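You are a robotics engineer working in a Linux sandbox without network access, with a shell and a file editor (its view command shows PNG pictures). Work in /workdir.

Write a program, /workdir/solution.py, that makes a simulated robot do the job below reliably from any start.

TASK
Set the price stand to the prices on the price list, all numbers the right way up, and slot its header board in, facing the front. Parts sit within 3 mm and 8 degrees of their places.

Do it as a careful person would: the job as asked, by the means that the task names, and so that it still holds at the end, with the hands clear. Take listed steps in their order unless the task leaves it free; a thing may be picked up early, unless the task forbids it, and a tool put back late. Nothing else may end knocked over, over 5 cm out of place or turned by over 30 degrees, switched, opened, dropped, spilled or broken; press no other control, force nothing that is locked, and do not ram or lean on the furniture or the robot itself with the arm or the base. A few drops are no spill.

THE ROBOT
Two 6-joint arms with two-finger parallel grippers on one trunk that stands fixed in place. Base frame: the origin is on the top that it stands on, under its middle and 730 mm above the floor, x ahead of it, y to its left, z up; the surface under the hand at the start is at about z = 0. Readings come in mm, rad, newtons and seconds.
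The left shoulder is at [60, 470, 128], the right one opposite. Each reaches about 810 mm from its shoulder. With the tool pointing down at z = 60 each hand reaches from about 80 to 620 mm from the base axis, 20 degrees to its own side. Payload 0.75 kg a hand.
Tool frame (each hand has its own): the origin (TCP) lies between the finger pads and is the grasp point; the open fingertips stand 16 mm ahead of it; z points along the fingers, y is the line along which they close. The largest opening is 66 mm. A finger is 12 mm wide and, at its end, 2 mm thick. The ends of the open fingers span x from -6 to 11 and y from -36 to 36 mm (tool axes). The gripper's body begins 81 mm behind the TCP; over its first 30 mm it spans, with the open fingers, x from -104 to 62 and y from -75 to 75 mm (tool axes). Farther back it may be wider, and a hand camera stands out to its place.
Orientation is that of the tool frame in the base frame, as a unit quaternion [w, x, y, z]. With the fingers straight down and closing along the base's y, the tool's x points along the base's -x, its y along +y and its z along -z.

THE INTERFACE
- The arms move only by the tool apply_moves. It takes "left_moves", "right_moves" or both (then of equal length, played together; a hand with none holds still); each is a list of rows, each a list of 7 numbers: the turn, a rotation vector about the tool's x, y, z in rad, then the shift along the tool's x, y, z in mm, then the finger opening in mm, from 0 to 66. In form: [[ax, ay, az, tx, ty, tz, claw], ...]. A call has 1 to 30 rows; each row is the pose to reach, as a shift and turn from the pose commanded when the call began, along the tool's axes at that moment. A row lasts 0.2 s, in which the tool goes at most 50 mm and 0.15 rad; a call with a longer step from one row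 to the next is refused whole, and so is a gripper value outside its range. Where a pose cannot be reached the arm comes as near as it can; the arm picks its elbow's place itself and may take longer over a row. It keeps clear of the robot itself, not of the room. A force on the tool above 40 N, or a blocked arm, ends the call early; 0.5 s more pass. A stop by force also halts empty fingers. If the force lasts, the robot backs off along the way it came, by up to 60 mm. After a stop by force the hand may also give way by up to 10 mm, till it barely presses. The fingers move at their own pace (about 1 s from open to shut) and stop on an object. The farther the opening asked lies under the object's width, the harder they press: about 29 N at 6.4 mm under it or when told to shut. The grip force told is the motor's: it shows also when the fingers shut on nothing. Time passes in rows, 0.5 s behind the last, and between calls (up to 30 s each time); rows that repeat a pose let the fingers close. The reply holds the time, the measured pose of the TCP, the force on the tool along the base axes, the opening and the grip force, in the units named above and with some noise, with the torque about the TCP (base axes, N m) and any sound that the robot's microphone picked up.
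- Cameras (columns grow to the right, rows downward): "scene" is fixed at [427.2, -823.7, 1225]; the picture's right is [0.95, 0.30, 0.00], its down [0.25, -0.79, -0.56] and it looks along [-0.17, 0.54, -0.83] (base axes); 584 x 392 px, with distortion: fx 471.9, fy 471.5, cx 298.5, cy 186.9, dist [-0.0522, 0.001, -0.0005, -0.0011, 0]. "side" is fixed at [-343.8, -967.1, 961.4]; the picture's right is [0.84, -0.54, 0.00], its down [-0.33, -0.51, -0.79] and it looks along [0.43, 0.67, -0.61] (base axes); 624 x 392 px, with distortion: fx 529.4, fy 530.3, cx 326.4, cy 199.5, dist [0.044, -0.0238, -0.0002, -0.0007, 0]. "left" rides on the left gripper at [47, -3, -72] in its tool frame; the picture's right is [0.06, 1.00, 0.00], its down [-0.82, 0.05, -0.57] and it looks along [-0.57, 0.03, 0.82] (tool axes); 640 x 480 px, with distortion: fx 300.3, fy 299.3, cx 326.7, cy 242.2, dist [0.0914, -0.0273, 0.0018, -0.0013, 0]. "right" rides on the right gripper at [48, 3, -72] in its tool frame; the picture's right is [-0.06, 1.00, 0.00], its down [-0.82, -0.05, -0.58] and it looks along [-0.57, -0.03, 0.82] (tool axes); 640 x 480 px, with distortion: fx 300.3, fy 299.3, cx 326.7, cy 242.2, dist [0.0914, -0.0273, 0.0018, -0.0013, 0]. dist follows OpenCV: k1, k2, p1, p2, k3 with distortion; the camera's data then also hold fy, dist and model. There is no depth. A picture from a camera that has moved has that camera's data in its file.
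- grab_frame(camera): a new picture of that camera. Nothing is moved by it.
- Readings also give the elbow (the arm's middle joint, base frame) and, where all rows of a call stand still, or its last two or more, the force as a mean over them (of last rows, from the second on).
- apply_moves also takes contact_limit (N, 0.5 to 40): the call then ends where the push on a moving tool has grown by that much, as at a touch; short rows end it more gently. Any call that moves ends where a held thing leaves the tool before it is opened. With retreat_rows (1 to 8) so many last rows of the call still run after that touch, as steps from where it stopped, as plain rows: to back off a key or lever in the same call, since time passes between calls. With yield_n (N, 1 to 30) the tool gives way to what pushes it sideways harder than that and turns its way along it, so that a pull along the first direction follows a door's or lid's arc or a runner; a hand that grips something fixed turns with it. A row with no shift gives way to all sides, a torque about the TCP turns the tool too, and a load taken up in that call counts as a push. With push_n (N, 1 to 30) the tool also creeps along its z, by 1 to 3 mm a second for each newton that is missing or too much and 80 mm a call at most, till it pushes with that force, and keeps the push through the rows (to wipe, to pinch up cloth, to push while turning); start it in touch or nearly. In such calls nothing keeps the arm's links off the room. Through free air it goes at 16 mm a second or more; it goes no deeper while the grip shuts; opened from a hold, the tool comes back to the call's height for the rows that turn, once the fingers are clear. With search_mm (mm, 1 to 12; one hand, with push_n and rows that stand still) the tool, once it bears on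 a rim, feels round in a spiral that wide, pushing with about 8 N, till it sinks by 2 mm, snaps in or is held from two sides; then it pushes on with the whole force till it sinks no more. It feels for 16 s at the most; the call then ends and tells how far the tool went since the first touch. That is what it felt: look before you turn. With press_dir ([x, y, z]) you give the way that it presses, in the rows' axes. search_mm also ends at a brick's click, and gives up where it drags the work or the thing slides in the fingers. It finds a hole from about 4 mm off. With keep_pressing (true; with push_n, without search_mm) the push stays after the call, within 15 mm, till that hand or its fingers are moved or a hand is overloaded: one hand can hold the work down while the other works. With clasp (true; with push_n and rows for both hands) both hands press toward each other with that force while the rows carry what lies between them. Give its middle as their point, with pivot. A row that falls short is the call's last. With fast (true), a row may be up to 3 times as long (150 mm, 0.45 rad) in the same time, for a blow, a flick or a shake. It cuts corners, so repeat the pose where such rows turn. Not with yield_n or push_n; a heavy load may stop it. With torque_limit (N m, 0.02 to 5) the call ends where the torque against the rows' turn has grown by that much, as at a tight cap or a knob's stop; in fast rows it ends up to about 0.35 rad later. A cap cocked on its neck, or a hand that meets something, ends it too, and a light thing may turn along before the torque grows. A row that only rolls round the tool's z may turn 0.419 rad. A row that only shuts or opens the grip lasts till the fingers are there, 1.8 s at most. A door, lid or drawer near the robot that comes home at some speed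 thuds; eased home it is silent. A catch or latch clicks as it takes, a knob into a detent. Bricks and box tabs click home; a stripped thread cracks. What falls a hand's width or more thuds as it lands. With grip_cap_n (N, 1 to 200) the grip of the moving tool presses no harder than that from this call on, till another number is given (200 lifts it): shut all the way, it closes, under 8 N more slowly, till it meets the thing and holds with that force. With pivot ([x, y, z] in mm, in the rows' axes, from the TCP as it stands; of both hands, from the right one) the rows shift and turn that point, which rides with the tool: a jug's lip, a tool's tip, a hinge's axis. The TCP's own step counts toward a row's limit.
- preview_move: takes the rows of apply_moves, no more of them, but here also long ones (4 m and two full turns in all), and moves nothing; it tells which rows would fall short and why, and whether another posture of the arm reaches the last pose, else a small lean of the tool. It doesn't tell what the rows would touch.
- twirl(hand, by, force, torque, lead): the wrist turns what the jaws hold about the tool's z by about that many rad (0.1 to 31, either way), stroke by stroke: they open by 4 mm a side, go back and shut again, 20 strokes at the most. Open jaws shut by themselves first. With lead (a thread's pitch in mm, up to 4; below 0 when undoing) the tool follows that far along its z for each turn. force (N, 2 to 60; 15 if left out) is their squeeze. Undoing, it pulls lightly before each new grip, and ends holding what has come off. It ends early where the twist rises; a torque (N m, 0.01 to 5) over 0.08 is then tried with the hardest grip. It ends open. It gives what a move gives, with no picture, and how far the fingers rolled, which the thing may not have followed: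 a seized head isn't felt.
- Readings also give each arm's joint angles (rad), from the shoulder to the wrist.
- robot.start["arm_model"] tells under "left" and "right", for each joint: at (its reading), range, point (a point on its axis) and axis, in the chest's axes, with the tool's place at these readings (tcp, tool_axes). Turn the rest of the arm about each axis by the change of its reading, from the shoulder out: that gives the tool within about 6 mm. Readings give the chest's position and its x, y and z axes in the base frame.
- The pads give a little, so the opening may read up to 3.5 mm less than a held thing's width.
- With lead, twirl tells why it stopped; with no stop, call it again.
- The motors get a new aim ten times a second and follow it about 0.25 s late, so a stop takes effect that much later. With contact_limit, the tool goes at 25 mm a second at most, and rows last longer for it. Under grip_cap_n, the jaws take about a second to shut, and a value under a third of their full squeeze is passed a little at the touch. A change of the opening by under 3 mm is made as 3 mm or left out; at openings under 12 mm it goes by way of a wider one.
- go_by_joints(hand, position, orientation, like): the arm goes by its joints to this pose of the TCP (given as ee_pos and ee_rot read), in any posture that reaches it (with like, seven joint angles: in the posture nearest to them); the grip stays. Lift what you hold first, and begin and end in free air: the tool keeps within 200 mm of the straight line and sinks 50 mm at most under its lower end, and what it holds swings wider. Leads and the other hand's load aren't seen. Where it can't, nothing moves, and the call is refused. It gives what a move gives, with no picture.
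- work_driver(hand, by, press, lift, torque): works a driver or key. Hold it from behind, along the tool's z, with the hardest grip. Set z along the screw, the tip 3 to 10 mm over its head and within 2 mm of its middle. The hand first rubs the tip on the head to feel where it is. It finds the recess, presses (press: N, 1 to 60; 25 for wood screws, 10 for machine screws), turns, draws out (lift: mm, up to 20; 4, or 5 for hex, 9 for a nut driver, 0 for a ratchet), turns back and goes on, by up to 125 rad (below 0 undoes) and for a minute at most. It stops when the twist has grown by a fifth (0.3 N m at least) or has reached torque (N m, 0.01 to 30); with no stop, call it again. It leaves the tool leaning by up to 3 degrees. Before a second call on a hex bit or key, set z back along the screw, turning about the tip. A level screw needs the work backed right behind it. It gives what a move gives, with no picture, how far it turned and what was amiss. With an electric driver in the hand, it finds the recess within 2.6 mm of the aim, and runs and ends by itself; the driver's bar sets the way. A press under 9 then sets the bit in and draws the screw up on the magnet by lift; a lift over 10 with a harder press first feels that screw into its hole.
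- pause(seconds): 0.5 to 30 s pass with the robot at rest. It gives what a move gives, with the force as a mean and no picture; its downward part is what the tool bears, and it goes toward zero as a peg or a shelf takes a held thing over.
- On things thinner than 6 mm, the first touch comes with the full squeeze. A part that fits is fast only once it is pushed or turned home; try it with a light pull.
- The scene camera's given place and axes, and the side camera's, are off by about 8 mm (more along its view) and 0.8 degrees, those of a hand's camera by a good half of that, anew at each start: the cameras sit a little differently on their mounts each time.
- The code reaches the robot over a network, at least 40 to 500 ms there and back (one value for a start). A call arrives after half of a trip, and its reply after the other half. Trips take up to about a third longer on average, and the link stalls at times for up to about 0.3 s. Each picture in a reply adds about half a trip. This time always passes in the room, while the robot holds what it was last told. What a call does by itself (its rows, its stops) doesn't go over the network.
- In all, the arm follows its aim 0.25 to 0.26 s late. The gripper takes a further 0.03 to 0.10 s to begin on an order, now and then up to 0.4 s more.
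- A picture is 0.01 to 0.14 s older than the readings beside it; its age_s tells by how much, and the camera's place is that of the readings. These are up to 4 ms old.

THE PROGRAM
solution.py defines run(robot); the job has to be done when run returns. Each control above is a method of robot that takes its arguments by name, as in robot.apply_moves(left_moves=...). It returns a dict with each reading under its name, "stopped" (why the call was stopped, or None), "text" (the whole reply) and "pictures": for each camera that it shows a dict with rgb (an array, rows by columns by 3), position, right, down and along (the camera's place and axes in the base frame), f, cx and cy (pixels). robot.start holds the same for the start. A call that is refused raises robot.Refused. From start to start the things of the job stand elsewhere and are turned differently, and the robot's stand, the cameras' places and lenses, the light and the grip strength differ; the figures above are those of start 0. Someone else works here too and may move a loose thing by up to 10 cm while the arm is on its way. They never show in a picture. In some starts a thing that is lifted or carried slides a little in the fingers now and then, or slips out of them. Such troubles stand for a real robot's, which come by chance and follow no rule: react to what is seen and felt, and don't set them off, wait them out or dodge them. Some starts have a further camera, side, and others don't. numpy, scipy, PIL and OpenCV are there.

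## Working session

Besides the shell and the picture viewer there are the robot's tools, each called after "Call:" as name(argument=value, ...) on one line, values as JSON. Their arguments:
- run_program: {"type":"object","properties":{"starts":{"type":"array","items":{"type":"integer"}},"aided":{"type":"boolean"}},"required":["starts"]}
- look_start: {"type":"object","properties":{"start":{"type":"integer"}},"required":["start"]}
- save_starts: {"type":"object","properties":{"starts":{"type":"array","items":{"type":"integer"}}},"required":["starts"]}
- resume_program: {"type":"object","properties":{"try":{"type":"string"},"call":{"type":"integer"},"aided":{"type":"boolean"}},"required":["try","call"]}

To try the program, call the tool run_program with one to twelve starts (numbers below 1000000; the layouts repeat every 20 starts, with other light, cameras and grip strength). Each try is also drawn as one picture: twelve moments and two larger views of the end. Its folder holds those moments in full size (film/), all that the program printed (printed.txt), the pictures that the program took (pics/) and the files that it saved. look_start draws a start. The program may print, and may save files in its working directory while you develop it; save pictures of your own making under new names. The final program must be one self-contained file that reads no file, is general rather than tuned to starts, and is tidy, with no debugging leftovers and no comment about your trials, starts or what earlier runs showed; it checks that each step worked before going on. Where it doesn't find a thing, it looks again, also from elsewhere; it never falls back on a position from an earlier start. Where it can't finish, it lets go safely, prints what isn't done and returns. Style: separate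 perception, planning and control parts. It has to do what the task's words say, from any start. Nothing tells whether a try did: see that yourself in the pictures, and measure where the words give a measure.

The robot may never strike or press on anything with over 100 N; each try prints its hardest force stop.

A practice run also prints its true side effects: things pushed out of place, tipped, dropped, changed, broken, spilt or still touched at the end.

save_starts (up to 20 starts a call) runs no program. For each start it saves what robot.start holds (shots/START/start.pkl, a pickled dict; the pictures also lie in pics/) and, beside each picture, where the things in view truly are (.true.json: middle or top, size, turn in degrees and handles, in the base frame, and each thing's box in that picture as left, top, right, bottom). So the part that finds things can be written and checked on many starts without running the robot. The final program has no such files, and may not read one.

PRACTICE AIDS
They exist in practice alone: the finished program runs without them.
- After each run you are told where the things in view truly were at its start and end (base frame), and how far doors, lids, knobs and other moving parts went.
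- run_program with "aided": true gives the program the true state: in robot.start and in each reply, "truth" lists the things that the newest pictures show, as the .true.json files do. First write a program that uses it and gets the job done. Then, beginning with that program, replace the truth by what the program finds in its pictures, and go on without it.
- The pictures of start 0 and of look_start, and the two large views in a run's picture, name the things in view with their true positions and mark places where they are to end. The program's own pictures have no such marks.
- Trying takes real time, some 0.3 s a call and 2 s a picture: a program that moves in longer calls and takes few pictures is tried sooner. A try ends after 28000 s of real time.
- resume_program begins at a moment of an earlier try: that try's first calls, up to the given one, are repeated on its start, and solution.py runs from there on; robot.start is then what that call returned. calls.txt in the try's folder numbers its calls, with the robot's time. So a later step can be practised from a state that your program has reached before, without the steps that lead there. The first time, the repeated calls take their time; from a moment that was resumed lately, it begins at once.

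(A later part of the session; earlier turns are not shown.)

View /workdir/runs/016_start205/film.png

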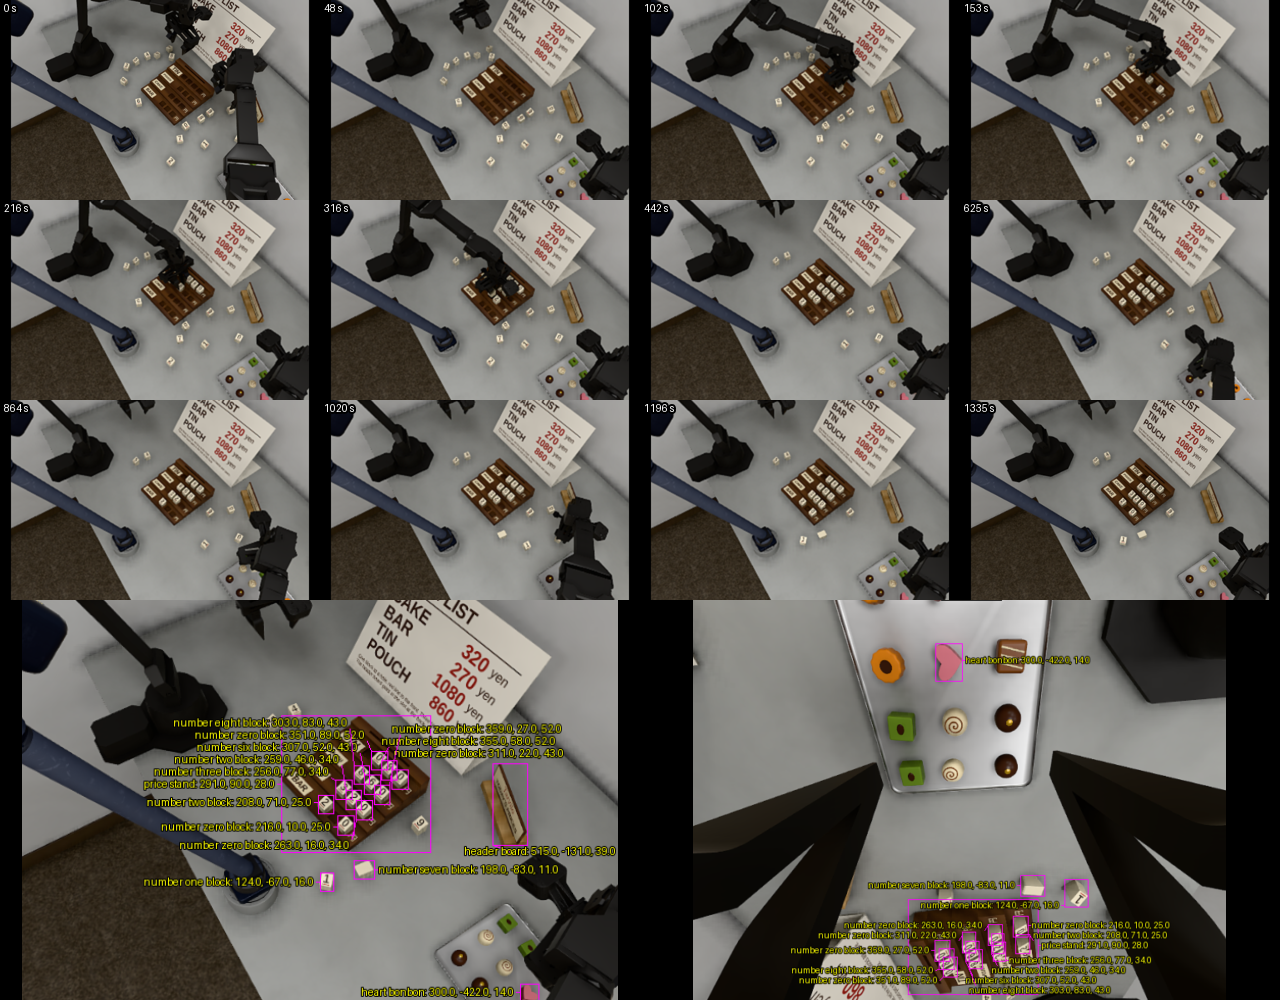

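```bash
cd /workdir && wc -l parts/*.py && cat build.sh && cat parts/00_head.py parts/10_geometry.py parts/20_pictures.py
```

```text
    17 parts/00_head.py
   230 parts/10_geometry.py
   288 parts/20_pictures.py
    40 parts/25_hand.py
    93 parts/30_stand.py
    34 parts/35_glyphs.py
   121 parts/36_blocks.py
   150 parts/37_list.py
   187 parts/40_world.py
   147 parts/45_scene.py
   237 parts/50_planning.py
    44 parts/55_handover.py
   178 parts/60_control.py
   131 parts/65_worker.py
    30 parts/68_setter.py
   144 parts/70_job.py
   154 parts/75_board.py
    10 parts/90_run.py
  2235 total
#!/bin/bash
# build.sh [final]
cd /workdir
python3 - "$@" <<'P'
import glob,sys
s='\n\n'.join(open(f).read().rstrip('\n')+'\n' for f in sorted(glob.glob('parts/*.py')))
if 'final' not in sys.argv: s+=open('dev/debug.py').read()
for a in sys.argv[1:]:
    if a.endswith('.py'): s+=open(a).read()
open('solution.py','w').write(s); compile(s,'s','exec'); print(len(s.split('\n')),'lines')
P
"""Sets a price stand to the prices on the price list and slots its header board in.

Lengths are in mm and angles in rad. Poses are 4x4 matrices in the base frame unless
their name says otherwise.
"""
import copy
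import itertools
import math
from contextlib import suppress
from dataclasses import dataclass, field
from functools import cache, cached_property

import cv2
import numpy as np
from numpy.linalg import norm
from scipy.optimize import linear_sum_assignment
from scipy.spatial.transform import Rotation
# ======================================================================
# Geometry
# ======================================================================

UP = np.array([0.0, 0.0, 1.0])
DEG = math.pi / 180


def pose(rotation=None, position=(0, 0, 0)):
    """A 4x4 rigid transform."""
    out = np.eye(4)
    if rotation is not None:
        out[:3, :3] = rotation
    out[:3, 3] = position
    return out


def turn(vector):
    return cv2.Rodrigues(np.array(vector, float))[0]


def turn_vector(rotation):
    skew = np.array([rotation[2, 1] - rotation[1, 2], rotation[0, 2] - rotation[2, 0],
                     rotation[1, 0] - rotation[0, 1]]) / 2
    sine, cosine = norm(skew), (np.trace(rotation) - 1) / 2
    if cosine < -0.99:
        return Rotation.from_matrix(rotation).as_rotvec()
    return skew if sine < 1e-12 else skew * math.atan2(sine, cosine) / sine


def shift(x=0.0, y=0.0, z=0.0):
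    return pose(None, (x, y, z))


def flat_pose(x, y, yaw, z=0.0):
    return pose(turn((0, 0, yaw)), (x, y, z))


def yaw_of(frame):
    return math.atan2(frame[1, 0] - frame[0, 1], frame[0, 0] + frame[1, 1])


def tilt_of(frame):
    return math.acos(np.clip(frame[2, 2], -1, 1))


def inverse(frame):
    return pose(frame[:3, :3].T, -frame[:3, :3].T @ frame[:3, 3])


def twist(vector):
    """The transform of a 6-vector: rotation vector, then shift."""
    return pose(turn(vector[:3]), vector[3:6])


def untwist(frame):
    return np.concatenate([turn_vector(frame[:3, :3]), frame[:3, 3]])


def adjoint(frame):
    """Turns a twist that is given in `frame` into the same motion in that frame's parent."""
    x, y, z = frame[:3, 3]
    out = np.zeros((6, 6))
    out[:3, :3] = out[3:, 3:] = frame[:3, :3]
    out[3:, :3] = np.array([[0, -z, y], [z, 0, -x], [-y, x, 0]]) @ frame[:3, :3]
    return out


def raised(frame, height):
    return shift(0, 0, height) @ frame


def between(one, other, part):
    step = turn_vector(one[:3, :3].T @ other[:3, :3])
    return pose(one[:3, :3] @ turn(part * step), (1 - part) * one[:3, 3] + part * other[:3, 3])


def apart(one, other):
    """The distance and the angle between two poses."""
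    return norm(one[:3, 3] - other[:3, 3]), norm(turn_vector(one[:3, :3].T @ other[:3, :3]))


def close(one, other, distance, degrees):
    gap, angle = apart(one, other)
    return gap <= distance and angle <= degrees * DEG


def spread(turning, shifting):
    """The covariance of a twist, from standard deviations in degrees and mm."""
    return np.diag(np.concatenate([np.broadcast_to(turning, 3) * DEG, np.broadcast_to(shifting, 3)]) ** 2)


def spread_about(frame, turning, shifting):
    """The same for a twist about the origin and along the axes of `frame`."""
    return adjoint(frame) @ spread(turning, shifting) @ adjoint(frame).T


def blend(place, doubt, measured, information):
    """A pose and its covariance after a measurement of it."""
    doubt = np.linalg.inv(np.linalg.inv(doubt) + information)
    return place @ twist(doubt @ information @ untwist(inverse(place) @ measured)), doubt


def carry(frame, points):
    return np.asarray(points, float) @ frame[:3, :3].T + frame[:3, 3]


def unit(vectors):
    return vectors / np.maximum(norm(vectors, axis=-1, keepdims=True), 1e-12)


def wrap(angle):
    return (angle + math.pi) % (2 * math.pi) - math.pi


def nearest_rotation(matrix):
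    u, _, v = np.linalg.svd(matrix)
    return u @ v


def grid(*axes):
    return np.stack(np.meshgrid(*axes, indexing="ij"), -1).reshape(-1, len(axes)).astype(float)


class Solid:
    """The convex body between two polygons whose corners correspond."""

    def __init__(self, bottom, top):
        self.corners, count = np.vstack([bottom, top]).astype(float), len(bottom)
        self.faces = [tuple(range(count)), tuple(range(count, 2 * count))]
        self.faces += [(k, (k + 1) % count, count + (k + 1) % count, count + k) for k in range(count)]
        first, second, third = (self.corners[[face[k] for face in self.faces]] for k in range(3))
        self.middle = self.corners.mean(0)
        self.radius = norm(self.corners - self.middle, axis=1).max()
        normals = unit(np.cross(second - first, third - second))
        self.normals = normals * np.sign((normals * (first - self.middle)).sum(1, keepdims=True))
        self.offsets = (self.normals @ self.corners.T).max(1)

    @classmethod
    def box(cls, low, high):
        ring = ((low[0], low[1]), (high[0], low[1]), (high[0], high[1]), (low[0], high[1]))
        return cls(*([(x, y, z) for x, y in ring] for z in (low[2], high[2])))

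    @classmethod
    def octagon(cls, half_width, height):
        ring = [turn((0, 0, angle * DEG))[:, 0] * half_width / math.cos(22.5 * DEG) for angle in np.arange(22.5, 360, 45)]
        return cls(ring, ring + height * UP)

    @cached_property
    def wire(self):
        """Points along all edges."""
        spacing = np.clip(self.radius / 9, 4, 14)
        return np.vstack([np.linspace(a, b, 2 + int(math.dist(a, b) / spacing))[1:-1] for a, b, _, _ in self.ridges()]
                         + [self.corners])

    def distance(self, points):
        """Distance to the nearest face's plane; negative inside."""
        return (points @ self.normals.T - self.offsets).max(-1)

    def hides(self, points, eye, margin):
        """Whether the body, grown by the margin, lies between the points and the eye."""
        gap = self.offsets + margin - points @ self.normals.T
        rate = (eye - points) @ self.normals.T
        crossing = gap / np.where(np.abs(rate) < 1e-9, 1e-9, rate)
        enters = np.where(rate < 0, crossing, 0).max(1)
        leaves = np.where(rate >= 0, crossing, 1).min(1)
        return np.maximum(enters, 0) < np.minimum(leaves, 1)

    def ridges(self):
        """Each edge's two ends and the normals of its two faces."""
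        sides = {}
        for normal, face in zip(self.normals, self.faces):
            for ends in zip(face, face[1:] + face[:1]):
                sides.setdefault(tuple(sorted(ends)), []).append(normal)
        return [(self.corners[a], self.corners[b], *normals) for (a, b), normals in sides.items()]


class Kinematics:
    """One arm. Its six angles are waist, upper arm and elbow pitch, forearm roll,
    wrist pitch and wrist roll, all zero with the arm stretched out along x."""

    USED = [0, 1, 3, 4, 5, 6]
    AXES = np.array([[0, 0, 1], [0, 1, 0], [0, 1, 0], [1, 0, 0], [0, 1, 0], [1, 0, 0]], float)
    FLANGE = np.array([[0, 0, 1], [0, 1, 0], [-1, 0, 0]], float)

    def __init__(self, model, chest_height):
        point, axis = np.array(model["point"])[self.USED], np.array(model["axis"])[self.USED]
        tool_axes = np.array(model["tool_axes"]).T
        self.shoulder = point[1] + chest_height * UP
        self.upper, self.fore = norm(point[2] - point[1]), norm(point[4] - point[2])
        self.hand = (np.array(model["tcp"]) - point[4]) @ tool_axes
        angles = self.solve(pose(tool_axes, np.array(model["tcp"]) + chest_height * UP))
        self.sign = np.sign((self.chain(angles)[2] * axis).sum(1))
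        self.zero = wrap(angles - self.sign * np.array(model["at"])[self.USED])
        self.limits = np.sort(self.sign[:, None] * np.array(model["range"])[self.USED] + self.zero[:, None])

    def from_readings(self, readings):
        return self.zero + self.sign * np.array(readings)[self.USED]

    def chain(self, angles):
        """The tool's pose, and a point on each joint's axis and that axis."""
        rotation, position = np.eye(3), self.shoulder
        points, axes = [], []
        for angle, axis, length in zip(angles, self.AXES, (0, self.upper, self.fore, 0, 0, 0)):
            points.append(position)
            axes.append(rotation @ axis)
            rotation = rotation @ turn(axis * angle)
            position = position + length * rotation[:, 0]
        rotation = rotation @ self.FLANGE
        return pose(rotation, position + rotation @ self.hand), np.array(points), np.array(axes)

    def tool(self, angles):
        return self.chain(angles)[0]

    def slack(self, angles):
        """How much farther the arm could stretch."""
        return self.upper + self.fore - math.hypot(self.upper + self.fore * math.cos(angles[2]),
                                                   self.fore * math.sin(angles[2]))

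    def solve(self, tool):
        """The angles for a pose, elbow up; for a pose out of reach, the stretched arm's."""
        wrist = carry(tool, -self.hand) - self.shoulder
        waist = math.atan2(wrist[1], wrist[0])
        bend = math.acos(np.clip((wrist @ wrist - self.upper ** 2 - self.fore ** 2)
                                 / (2 * self.upper * self.fore), -1, 1))
        lift = (-math.atan2(wrist[2], math.hypot(wrist[0], wrist[1]))
                - math.atan2(self.fore * math.sin(bend), self.upper + self.fore * math.cos(bend)))
        rest = (turn((0, 0, waist)) @ turn((0, lift + bend, 0))).T @ tool[:3, :3] @ self.FLANGE.T
        return np.array([waist, lift, bend, math.atan2(rest[1, 0], -rest[2, 0]),
                         math.acos(np.clip(rest[0, 0], -1, 1)), math.atan2(rest[0, 1], rest[0, 2])])
# ======================================================================
# Perception: pictures, and fitting a model's edges to them
# ======================================================================

RED, GREEN, BLUE = np.eye(3)
WOOD_SHADE = np.array([1.2, 0.8, 0.0])


class View:
    """One picture and its lens; `robot` lists the loads and arm parts that may be in the way."""

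    def __init__(self, picture):
        self.rgb = np.asarray(picture["rgb"], np.float32)
        self.focal = np.array([picture["f"], picture.get("fy", picture["f"])])
        self.centre = np.array([picture["cx"], picture["cy"]])
        self.distortion = np.array(picture.get("dist", np.zeros(5)), float)
        axes = np.column_stack([picture["right"], picture["down"], picture["along"]])
        self.told = pose(nearest_rotation(axes), picture["position"])
        self.camera = self.told
        self.covered = np.zeros(self.rgb.shape[:2], np.uint8)
        self.white = np.ones(3, np.float32)
        self.robot = []

    @cached_property
    def smooth(self):
        return cv2.GaussianBlur(self.rgb, (0, 0), 0.7)

    def _tint(self, one, other):
        balanced = cv2.GaussianBlur(self.rgb / self.white, (0, 0), 1.2)
        return (balanced[..., one] - balanced[..., other]) / (balanced[..., one] + balanced[..., other] + 8)

    @cached_property
    def redness(self):
        return self._tint(0, 1)

    @cached_property
    def woodness(self):
        """Per pixel, from 0 for grey, cream or black to 1 for brown."""
        return np.clip((self.redness - 0.04) / 0.06, 0, 1)

    @cached_property
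    def creaminess(self):
        """Per pixel, from 0 for grey, brown or black to 1 for cream."""
        lit = self.smooth[..., 1] > 0.3 * np.percentile(self.smooth[::4, ::4, 1], 85)
        return np.clip((self._tint(1, 2) - 0.015) / 0.02, 0, 1) * (1 - self.woodness) * lit

    def project(self, points):
        """Pixels of points that are given in the camera's frame."""
        flat = np.clip(points[..., :2] / np.maximum(points[..., 2:], 1e-3), -50, 50)
        x, y = flat[..., 0], flat[..., 1]
        k1, k2, p1, p2, _ = self.distortion
        square = np.minimum(x * x + y * y, 2.0)
        scale = 1 + k1 * square + k2 * square ** 2
        return np.stack([x * scale + 2 * p1 * x * y + p2 * (square + 2 * x * x),
                         y * scale + 2 * p2 * x * y + p1 * (square + 2 * y * y)], -1) * self.focal + self.centre

    def pixels(self, points):
        """Pixels of points that are given in the base frame."""
        return self.project(carry(inverse(self.camera), points))

    def rays(self, pixels):
        """Lines of sight in the camera's frame, scaled to depth 1."""
        matrix = np.array([[self.focal[0], 0, self.centre[0]], [0, self.focal[1], self.centre[1]], [0, 0, 1]])
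        flat = cv2.undistortPoints(np.array(pixels, float).reshape(-1, 1, 2), matrix, self.distortion)[:, 0]
        return np.column_stack([flat, np.ones(len(flat))])

    def at_height(self, pixels, height):
        """Where lines of sight meet a level plane."""
        ways, eye = self.rays(pixels) @ self.camera[:3, :3].T, self.camera[:3, 3]
        return eye + ways * ((height - eye[2]) / np.minimum(ways[:, 2:], -1e-3))

    def shows(self, pixels, margin=2):
        height, width = self.covered.shape
        u, v = pixels[..., 0], pixels[..., 1]
        inside = (u >= margin) & (u <= width - 1 - margin) & (v >= margin + 1) & (v <= height - 1 - margin)
        return inside & (self.covered[np.clip(v, 0, height - 1).astype(int), np.clip(u, 0, width - 1).astype(int)] == 0)


def colour_cast(views):
    """A camera's colour of grey, which is what most of its pictures show."""
    colours = np.vstack([view.smooth[::8, ::8][view.covered[::8, ::8] == 0] for view in views])
    colours = colours[colours[:, 1] > 0.8 * np.median(colours[:, 1])]
    return np.median(colours / colours[:, 1:2], 0)


def sample(image, pixels):
    """The image's values at any array of pixel positions."""
    flat = np.asarray(pixels, np.float32).reshape(-1, 2)
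    count = len(flat)
    padded = np.zeros((count // 1024 + 1, 1024, 2), np.float32)
    padded.reshape(-1, 2)[:count] = flat
    values = cv2.remap(image, padded, None, cv2.INTER_LINEAR, borderMode=cv2.BORDER_REPLICATE)
    return values.reshape((-1,) + image.shape[2:])[:count].reshape(pixels.shape[:-1] + image.shape[2:])


def disc(size):
    return cv2.getStructuringElement(cv2.MORPH_ELLIPSE, (size, size))


def standardised(values):
    """Rows with zero mean and unit length, so that dot products are correlations."""
    return unit(values - values.mean(-1, keepdims=True))


PRINTED, OUTLINE, CREASE, STROKE = range(4)


class Edges:
    """Points along a model's edges.

    PRINTED edges and bright STROKEs lie in one face. An OUTLINE counts where just one
    of its two faces is seen, a CREASE where both are. `colour` weighs red, green and
    blue into a value that rises toward `rising`, or either way where that is zero.
    """

    def __init__(self, lines):
        rows = []
        for group, (start, end, count, kind, rising, colour, faces) in enumerate(lines):
            start, end = np.array(start, float), np.array(end, float)
            for part in (np.arange(count) + 1) / (count + 1):
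                rows.append((start + part * (end - start), unit(end - start), kind, rising, colour,
                             faces[0], faces[-1], group))
        (self.points, self.along, self.kind, self.rising, self.colour,
         self.face, self.other_face, self.group) = (np.array(column) for column in zip(*rows))

    def facing(self, eye):
        sight = unit(eye - self.points)
        one, other = (sight * self.face).sum(1), (sight * self.other_face).sum(1)
        least, most = np.minimum(one, other), np.maximum(one, other)
        return np.where(self.kind == OUTLINE, (least < 0) & (most > 0.08), least > 0.15)


def rectangle(corner, first, second, spacing, inward, colour):
    """The four PRINTED lines of a rectangle whose normal is first x second."""
    corner, first, second = (np.array(v, float) for v in (corner, first, second))
    normal = unit(np.cross(first, second))
    sides = [(corner, first, second), (corner + second, first, -second),
             (corner, second, first), (corner + first, second, -first)]
    return [(start, start + run, max(1, round(norm(run) / spacing)), PRINTED, inward * unit(across), colour, [normal])
            for start, run, across in sides]


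@dataclass
class Matches:
    """For each edge point in view, the strongest edges of the picture across it."""
    index: np.ndarray
    pixels: np.ndarray
    normals: np.ndarray
    offsets: np.ndarray
    strengths: np.ndarray


def match_edges(view, edges, seen_as, reach, screens=()):
    """Searches `reach` pixels across the edges of a model that lies at `seen_as` in the
    camera's frame. Screens are (solid, its pose in the model's frame, margin)."""
    eye = inverse(seen_as)[:3, 3]
    points = carry(seen_as, edges.points)
    pixels = view.project(points)
    usable = edges.facing(eye) & (points[:, 2] > 20) & view.shows(pixels, 3)
    for solid, place, margin in screens:
        local = inverse(place)
        usable[usable] = ~solid.hides(carry(local, edges.points[usable]), carry(local, eye), margin)
    index = np.flatnonzero(usable)
    points, pixels = points[index], pixels[index]
    along = unit(view.project(points + 0.1 * edges.along[index] @ seen_as[:3, :3].T) - pixels)
    normals = np.column_stack([-along[:, 1], along[:, 0]])
    side = (normals * (view.project(points + 0.1 * edges.rising[index] @ seen_as[:3, :3].T) - pixels)).sum(1)
    normals[side < 0] *= -1

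    steps = np.arange(-reach - 3.5, reach + 3.6, 0.5)
    patch = (pixels[:, None, None] + steps[:, None, None] * normals[:, None, None]
             + np.array([-1.5, 0, 1.5])[:, None] * along[:, None, None])
    profile = (sample(view.smooth, patch).mean(2) * edges.colour[index, None]).sum(-1)
    slope = profile[:, 8:-4] - profile[:, 4:-8]
    ridge = profile[:, 6:-6] - (profile[:, 12:] + profile[:, :-12]) / 2 - np.abs(profile[:, 12:] - profile[:, :-12]) / 2
    signed = edges.rising[index].any(1)[:, None]
    response = np.where((edges.kind[index] == STROKE)[:, None], ridge, np.where(signed, slope, np.abs(slope)))

    before, at, after = response[:, :-2], response[:, 1:-1], response[:, 2:]
    free = view.shows(patch[:, 7:-7, 1], 1)
    strengths = np.where((at >= before) & (at > after) & (at > 2.5) & free, at, 0)
    offsets = steps[7:-7] + 0.25 * (before - after) / np.minimum(before - 2 * at + after, -1e-3)
    best = np.argsort(-strengths, 1)[:, :3]
    return Matches(index, pixels, normals, np.take_along_axis(offsets, best, 1), np.take_along_axis(strengths, best, 1))


def pixel_slopes(view, seen_as, points):
    """Pixels of model points, and how they move with a twist of the model in its own frame."""
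    moves = np.concatenate([np.cross(np.eye(3), points[:, None]) * 1e-4,
                            np.broadcast_to(np.eye(3) * 1e-2, (len(points), 3, 3))], 1)
    pixels = view.project(carry(seen_as, points))
    moved = view.project(carry(seen_as, points[:, None] + moves))
    return pixels, (moved - pixels[:, None]) / np.repeat([1e-4, 1e-2], 3)[:, None]


@dataclass
class Fit:
    """A model's pose in a camera's frame, with the information matrix of a twist of it."""
    seen_as: np.ndarray
    information: np.ndarray
    visible: np.ndarray
    agreeing: np.ndarray

    @property
    def share(self):
        return len(self.agreeing) / max(len(self.visible), 1)

    def information_with(self, doubt):
        """The information that is left with some further covariance."""
        return np.linalg.solve(np.eye(6) + self.information @ doubt, self.information)


def fit_edges(view, edges, guess, doubt, reaches, screens=(), start=None):
    """Refines the pose `guess`, of covariance `doubt`, with ever shorter searches."""
    seen_as, stiffness = guess if start is None else start, np.linalg.inv(doubt)
    for reach in reaches:
        found = match_edges(view, edges, seen_as, reach, screens)
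        if len(found.index) < 6:
            return Fit(seen_as, np.zeros((6, 6)), found.index, found.index[:0])
        rows = np.arange(len(found.index))
        trust = np.minimum(found.strengths / 12, 1) * found.strengths / np.maximum(found.strengths[:, :1], 1e-6)
        for scale in np.maximum(reach * np.array([0.6, 0.4, 0.25, 0.15]), 0.6):
            pixels, slopes = pixel_slopes(view, seen_as, edges.points[found.index])
            slopes = (slopes * found.normals[:, None]).sum(-1)
            misses = found.offsets - ((pixels - found.pixels) * found.normals).sum(1)[:, None]
            weights = trust / (1 + (misses / (1.5 * scale)) ** 2) ** 2
            choice = weights.argmax(1)
            miss, weight = misses[rows, choice], weights[rows, choice] / scale ** 2
            information = slopes.T @ (slopes * weight[:, None])
            pull = slopes.T @ (weight * miss) + stiffness @ untwist(inverse(seen_as) @ guess)
            seen_as = seen_as @ twist(np.linalg.solve(information + stiffness, pull))
    return Fit(seen_as, information, found.index, found.index[(np.abs(miss) < 1.2) & (trust[rows, choice] > 0.15)])


def doubt_of(seen_as, camera_doubt):
    """The covariance that a camera's own doubt gives to the pose of a thing it sees."""
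    transfer = adjoint(inverse(seen_as))
    return transfer @ camera_doubt @ transfer.T


def gather(views, images, points, normal):
    """The images' mean at points of a surface, each view weighed by how finely it shows them."""
    total, weights = 0.0, 0.0
    for view, image in zip(views, images):
        seen = carry(inverse(view.camera), points)
        pixels = view.project(seen)
        fineness = np.maximum((view.camera[:3, 3] - points) @ normal, 0) * 9e4 / np.maximum(seen[..., 2], 60) ** 3
        weight = fineness * (view.shows(pixels) & (seen[..., 2] > 40))
        total, weights = total + weight * sample(image, pixels), weights + weight
    return (total / (weights + 0.02)).astype(np.float32)


class Shape:
    """A large thing of known shape that stands level on the table. Its `probes` are points
    at which its `evidence` counts for or against it."""

    screens = ()
    FACE, REST_HEIGHT = UP, 0.0

    def track(self, view, place, doubt, reaches, screens=()):
        """Fits the thing near where it is thought to be; None if it isn't there."""
        guess = inverse(view.camera) @ place
        screens = [(solid, inverse(place) @ where, margin) for solid, where, margin in screens]
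        fit = fit_edges(view, self.edges, guess, doubt, reaches, [*self.screens, *screens])
        return fit if self.proves(fit) else None

    def candidates(self, views, count):
        """The poses at which the probes gather the most evidence."""
        cell = 4.0
        border = math.ceil(norm(self.probes[:, :2], axis=1).max() / cell)
        xs, ys = np.arange(60, 720, cell), np.arange(-560, 560, cell)
        wide = [axis[0] + cell * (np.arange(len(axis) + 2 * border) - border) for axis in (xs, ys)]
        images = [self.evidence(view) for view in views]
        maps = {height: cv2.blur(gather(views, images, grid(*wide, [height + self.REST_HEIGHT]), self.FACE)
                                 .reshape(len(wide[0]), -1), (3, 3)) for height in set(self.probes[:, 2])}
        peaks = []
        for yaw in np.arange(0, 360, 4) * DEG:
            cells = np.round(carry(flat_pose(0, 0, yaw), self.probes)[:, :2] / cell).astype(int) + border
            score = np.zeros((len(xs), len(ys)), np.float32)
            for (i, j), height, weight in zip(cells, self.probes[:, 2], self.probe_weights):
                cv2.scaleAdd(maps[height][i:i + len(xs), j:j + len(ys)], float(weight), score, score)
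            i, j = np.unravel_index(score.argmax(), score.shape)
            peaks.append((score[i, j], xs[i], ys[j], yaw, self.REST_HEIGHT))
        chosen = []
        for score, *peak in sorted(peaks, reverse=True):
            if score > 0 and not any(close(flat_pose(*peak), other, 30, 10) for other in chosen):
                chosen.append(flat_pose(*peak))
        return chosen[:count]
```

```bash
cd /workdir && cat parts/25_hand.py parts/30_stand.py parts/36_blocks.py
```

```text
# ======================================================================
# Perception: the fingers in their own camera
# ======================================================================

TIP_REACH = 16.0
PAD_MIDDLE = 2.4


def finger_outline(side, opening):
    """A finger as its camera sees it, in the tool frame: up its inner edge, across its tip,
    down its outer edge and out along its root."""
    return np.array([(-24.2, 6.1, -44), (-2.55, 0, TIP_REACH), (7.3, 0, TIP_REACH), (7.3, 2.15, TIP_REACH),
                     (16.5, 21.4, -29), (17.5, 90, -31)]) * (1, side, 1) + (0, side * opening / 2, 0)


def cover_fingers(view, mount, opening, margin):
    """Marks the pixels that the fingers hide; `mount` is the camera's pose in the tool frame."""
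    mask = np.zeros_like(view.covered)
    for side in (-1, 1):
        pixels = view.project(carry(inverse(mount), finger_outline(side, opening)))
        ends = [(pixels[-1, 0], 2000), pixels[0] + 8 * (pixels[0] - pixels[1])]
        cv2.fillPoly(mask, [np.vstack([pixels, ends]).round().astype(np.int32)], 1)
    view.covered = cv2.dilate(mask, disc(2 * margin + 1))


def locate_fingers(views, told_mount, opening):
    """The camera's true pose in the tool frame, from what stays dark in all its pictures."""
    brightest = np.max([np.minimum(view.smooth.max(2), 110) for view in views], 0)
    still = copy.copy(views[0])
    still.smooth, still.covered = np.dstack([brightest] * 3), np.zeros_like(still.covered)
    lines = []
    for side in (-1, 1):
        root, heel, toe, rim, knee, _ = finger_outline(side, opening)
        lines += [(heel, toe, 8, PRINTED, (0, -side, 0), GREEN, [-UP]),
                  (rim, (rim + 2 * knee) / 3, 14, PRINTED, (1, 0, 0), GREEN, [-UP]),
                  (heel, (heel + 2 * root) / 3, 14, PRINTED, (0, -side, 0), GREEN, [-UP])]
    edges, guess = Edges(lines), inverse(told_mount)
    fit = max((fit_edges(still, edges, guess, spread(0.5, 6), (20, 12, 6, 3, 2), start=guess @ shift(*offset))
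               for offset in grid((-6, 0, 6), (-6, 0, 6), (-4, 4))), key=lambda fit: len(fit.agreeing))
    return fit if fit.share > 0.75 else None
# ======================================================================
# Perception: the price stand
# ======================================================================

SLOT = "slot"


class Stand(Shape):
    """The stand's shape. Its frame lies on the table, x along the rows and y to the back.
    Rows count from the front, columns from the units' hole."""

    NAME = "price stand"
    HALF_WIDTH, HALF_DEPTH, ROW_DEPTH, ROWS, COLUMNS = 108.0, 109.0, 48.0, 4, 4
    HEIGHTS = (16.8, 26.0, 35.2, 44.4, 56.0)
    HOLE, HOLE_DEPTH = 23.2, 8.0
    LABEL = (60.0, 24.0)
    SLOT_SIZE, SLOT_DEPTH = (121.0, 6.0), 12.0
    SLOT_MOUTH = shift(0, 96, 56)

    def __init__(self):
        self.fronts = [row * self.ROW_DEPTH - self.HALF_DEPTH for row in range(self.ROWS + 1)]
        self.solids = [Solid.box((-self.HALF_WIDTH, front, 0), (self.HALF_WIDTH, self.HALF_DEPTH, height))
                       for front, height in zip(self.fronts, self.HEIGHTS)]
        self.screens = [(step, np.eye(4), -0.3) for step in self.solids]
        self.edges = Edges(self._outline() + self._markings())
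        self.probes, self.probe_weights = self._probes()

    def mouth(self, row, column):
        """The middle of a hole's rim."""
        return shift(70 - 31 * column, self.fronts[row] + 24, self.HEIGHTS[row])

    def seat(self, hole):
        """The middle of a hole's or the slot's floor."""
        return raised(self.SLOT_MOUTH, -self.SLOT_DEPTH) if hole == SLOT else raised(self.mouth(*hole), -self.HOLE_DEPTH)

    def label(self, row):
        return shift(-71.5, self.fronts[row] + 20, self.HEIGHTS[row] + 0.2)

    def _outline(self):
        w, d, none = self.HALF_WIDTH, self.HALF_DEPTH, np.zeros(3)
        ridges = [((-w, -d, 0), (w, -d, 0), (0, -1, 0), -UP), ((-w, d, 0), (w, d, 0), (0, 1, 0), -UP),
                  ((-w, d, self.HEIGHTS[-1]), (w, d, self.HEIGHTS[-1]), (0, 1, 0), UP),
                  ((-w, -d, self.HEIGHTS[0]), (w, -d, self.HEIGHTS[0]), (0, -1, 0), UP)]
        for side in (-1, 1):
            ridges.append(((side * w, -d, 0), (side * w, d, 0), (side, 0, 0), -UP))
            for front, back, height in zip(self.fronts, self.fronts[1:] + [d], self.HEIGHTS):
                ridges.append(((side * w, front, height), (side * w, back, height), (side, 0, 0), UP))
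        return [(a, b, round(math.dist(a, b) / 8), OUTLINE, none + one + other, BLUE - 0.6 * RED, [none + one, other])
                for a, b, one, other in ridges]

    def _markings(self):
        def patch(middle, size, spacing, inward, colour):
            return rectangle(middle[:3, 3] - (size[0] / 2, size[1] / 2, 0), (size[0], 0, 0), (0, size[1], 0),
                             spacing, inward, colour)

        lines = patch(self.SLOT_MOUTH, self.SLOT_SIZE, 7, -1, WOOD_SHADE)
        yen = [(88.9, 15, 88.9, 28.5, 4), (101.1, 15, 101.1, 28.5, 4), (95, 22, 95, 28.5, 1),
               (88.9, 28.5, 101.1, 28.5, 4), (88.9, 22, 101.1, 22, 4)]
        for row, (front, height) in enumerate(zip(self.fronts[:-1], self.HEIGHTS)):
            lines += patch(self.label(row), self.LABEL, 5, 1, GREEN)
            for column in range(self.COLUMNS - 1):
                lines += patch(self.mouth(row, column), (self.HOLE, self.HOLE), 5, -1, WOOD_SHADE)
            lines += [((x0, front + y0, height + 0.2), (x1, front + y1, height + 0.2), count, STROKE,
                       np.zeros(3), GREEN, [UP]) for x0, y0, x1, y1, count in yen]
        return lines

    def _probes(self):
        wood, paper = [grid(np.linspace(-98, 98, 9), [98], [self.HEIGHTS[-1]])], []
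        for front, height in zip(self.fronts[:-1], self.HEIGHTS):
            wood += [grid([-37, 86, 105], [front + 20], [height]),
                     grid(np.linspace(-98, 98, 6), [front + 2, front + 38], [height])]
            paper.append(grid([-95, -71, -48], [front + 14, front + 26], [height]))
        wood, paper = np.vstack(wood), np.vstack(paper)
        return np.vstack([wood, paper]), np.repeat([1.0, -1.5], [len(wood), len(paper)])

    @cache
    def filled(self, holes):
        """The stand with blocks in some holes: their tops make up for the marks they hide."""
        stand, tops = copy.copy(self), [carry(self.seat(hole), BLOCK.solid.corners[4:]) for hole in holes - {SLOT}]
        stand.edges = Edges(self._outline() + self._markings()
                            + [line for a, b, _, d in tops for line in rectangle(a, b - a, d - a, 8, 1, GREEN)])
        return stand

    def evidence(self, view):
        return view.woodness - 0.5

    def proves(self, fit):
        marks = np.isin(self.edges.kind, (PRINTED, STROKE))
        return (marks[fit.agreeing].sum() >= max(20, 0.6 * marks[fit.visible].sum())
                and fit.share > 0.65 and len(fit.agreeing) >= 35)


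STAND = Stand()
class BlockShape:
    """A number block. Its frame lies in its foot, y toward the high back edge; the digit
    is printed on the sloping top, with a red line along the low front edge."""

    HALF, FRONT, BACK, CHAMFER = 11.0, 23.0, 32.0, 1.5
    SLOPE = (BACK - FRONT) / (2 * HALF)
    LINE = np.array([(-7, -9.15), (7, -9.15), (7, -7.85), (-7, -7.85)])
    MIDDLE = np.array([0, 0, 14.0])

    def __init__(self):
        top = self.on_top(self.HALF * np.array([(-1, -1), (1, -1), (1, 1), (-1, 1)])) - 0.2 * UP
        foot = top * (1, 1, 0)
        self.solid = Solid(foot, top)
        body = [(a, b, 8, kind, np.zeros(3), RED, [one, other])
                for a, b, one, other in Solid(foot + self.CHAMFER * UP, top).ridges() for kind in (OUTLINE, CREASE)]
        self.plain_edges = Edges(body)
        self.edges = [Edges(body + self._print_lines(loops + [self.LINE])) for loops in DIGIT_OUTLINES]
        self.spots = grid(np.linspace(-8.75, 8.75, 26), np.linspace(-9.8, 9.8, 29))
        self.prints = {blur: np.array([self._drawn(loops + [self.LINE], blur) for loops in DIGIT_OUTLINES])
                       for blur in (0.45, 0.9)}
        self.line_print = self._drawn([self.LINE], 0.8)
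        inks = np.array([self._drawn(loops, 0.45) for loops in DIGIT_OUTLINES])
        self.ink_middle = (inks @ self.spots / inks.sum(1, keepdims=True)).mean(0)

    def on_top(self, spots):
        height = (self.FRONT + self.BACK) / 2 + self.SLOPE * spots[..., 1:] + 0.2
        return np.concatenate([spots, height], -1)

    def _print_lines(self, loops):
        normal, lines = self.solid.normals[1], []
        for loop in map(self.on_top, loops):
            for a, b in zip(loop, np.roll(loop, -1, 0)):
                if norm(b - a) > 1.25:
                    lines.append((a, b, max(1, round(norm(b - a) / 2.2)), PRINTED,
                                  unit(np.cross(b - a, normal)), GREEN, [normal]))
        return lines

    def _drawn(self, loops, blur):
        canvas = np.zeros((240, 240), np.float32)
        cv2.fillPoly(canvas, [np.round(loop * 10 + 120).astype(np.int32) for loop in loops], 1)
        return sample(cv2.GaussianBlur(canvas, (0, 0), 10 * blur), self.spots * 10 + 120)

    def read(self, view, seen_as):
        """How well each digit matches the print on a block's top."""
        pixels = view.project(carry(seen_as, self.on_top(self.spots)))
        shown = view.shows(pixels)
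        if shown.mean() < 0.7:
            return np.zeros(10)
        shade = sample(view.smooth, pixels[shown])[:, 1]
        light = np.column_stack([np.ones(shown.sum()), self.spots[shown]])
        bright = shade > np.median(shade)
        ink = -shade / np.maximum(light @ np.linalg.lstsq(light[bright], shade[bright], rcond=None)[0], 1)
        return np.max([standardised(prints[:, shown]) @ standardised(ink) for prints in self.prints.values()], 0)

    def _ink_marks(self, view):
        """Where dark marks of a digit's size on a pale ground would lie on a block's top."""
        red = view.smooth[..., 0]
        ground = cv2.morphologyEx(view.smooth, cv2.MORPH_CLOSE, np.ones((15, 15)))
        pale = (ground[..., 0] > 60) & (ground[..., 1] > 0.78 * ground[..., 0])
        ink = ((red < 0.6 * ground[..., 0]) & pale & (view.covered == 0)).astype(np.uint8)
        _, _, stats, middles = cv2.connectedComponentsWithStats(ink)
        big = stats[:, cv2.CC_STAT_AREA] > 25
        return middles[1:][big[1:]], stats[1:, cv2.CC_STAT_AREA][big[1:]]

    def find(self, view, floor=0.0):
        """Upright blocks on a level `floor`, as (digit, how well it matches, Fit)."""
        marks, areas = self._ink_marks(view)
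        found = []
        for mark, area in zip(marks, areas):
            spot, right, below = view.at_height([mark, mark + (1, 0), mark + (0, 1)],
                                                floor + self.on_top(self.ink_middle)[2])
            pixel_area = norm(np.cross(right - spot, below - spot))
            if 18 < area * pixel_area < 190 and pixel_area < 2.2:
                block = self._identify(view, spot)
                if block and all(norm((block[2].seen_as - other[2].seen_as)[:3, 3]) > 15 for other in found):
                    found.append(block)
        return found

    def track(self, view, digit, guess, doubt, starts=(np.eye(4),), screens=()):
        """Fits a block near the pose `guess` in the camera's frame; None if it isn't there."""
        best = None
        for start in starts:
            fit = fit_edges(view, self.edges[digit], guess, doubt, (8, 5, 3, 2), screens, guess @ start)
            if len(fit.agreeing) >= 30 and fit.share > (best.share if best else 0.6):
                best = fit
                if fit.share > 0.85:
                    break
        return best

    def _identify(self, view, spot):
        to_camera, top = inverse(view.camera), self.on_top(self.spots)

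        def likeness(trials):
            poses = [to_camera @ flat_pose(*spot[:2], yaw, spot[2]) @ shift(*-self.on_top(self.ink_middle + (x, y)))
                     for yaw, x, y in trials]
            colours = sample(view.smooth, view.project(np.array([carry(trial, top) for trial in poses])))
            digits = standardised(-colours[..., 1]) @ standardised(self.prints[0.9]).T
            line = standardised(colours[..., 0] - colours[..., 1]) @ standardised(self.line_print)
            return poses, digits + 0.3 * line[:, None]

        yaws = np.arange(0, 360, 8) * DEG
        rough = likeness(grid(yaws, [0], [0]))[1].max(1)
        peaks = np.flatnonzero((rough >= np.roll(rough, 1)) & (rough > np.roll(rough, -1)) & (rough > 0.4))
        best = None
        for peak in sorted(peaks, key=lambda k: -rough[k])[:3]:
            poses, scores = likeness(grid(yaws[peak] + np.array([-6, 0, 6]) * DEG, (-0.8, 0, 0.8), (-1.2, 0, 1.2)))
            trial, digit = np.unravel_index(scores.argmax(), scores.shape)
            if scores.max() < 0.62:
                continue
            fit = Fit(poses[trial], None, None, None)
            for reaches in ((3, 2), (2,)):
                fit = fit_edges(view, self.edges[digit], poses[trial], spread((4, 4, 8), (10, 10, 12)), reaches,
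                                start=fit.seen_as)
                matches = self.read(view, fit.seen_as)
                digit = int(matches.argmax())
            if matches[digit] > 0.86 and fit.share > 0.7 and (best is None or matches[digit] > best[1]):
                best = (digit, matches[digit], fit)
        return best


BLOCK = BlockShape()
```

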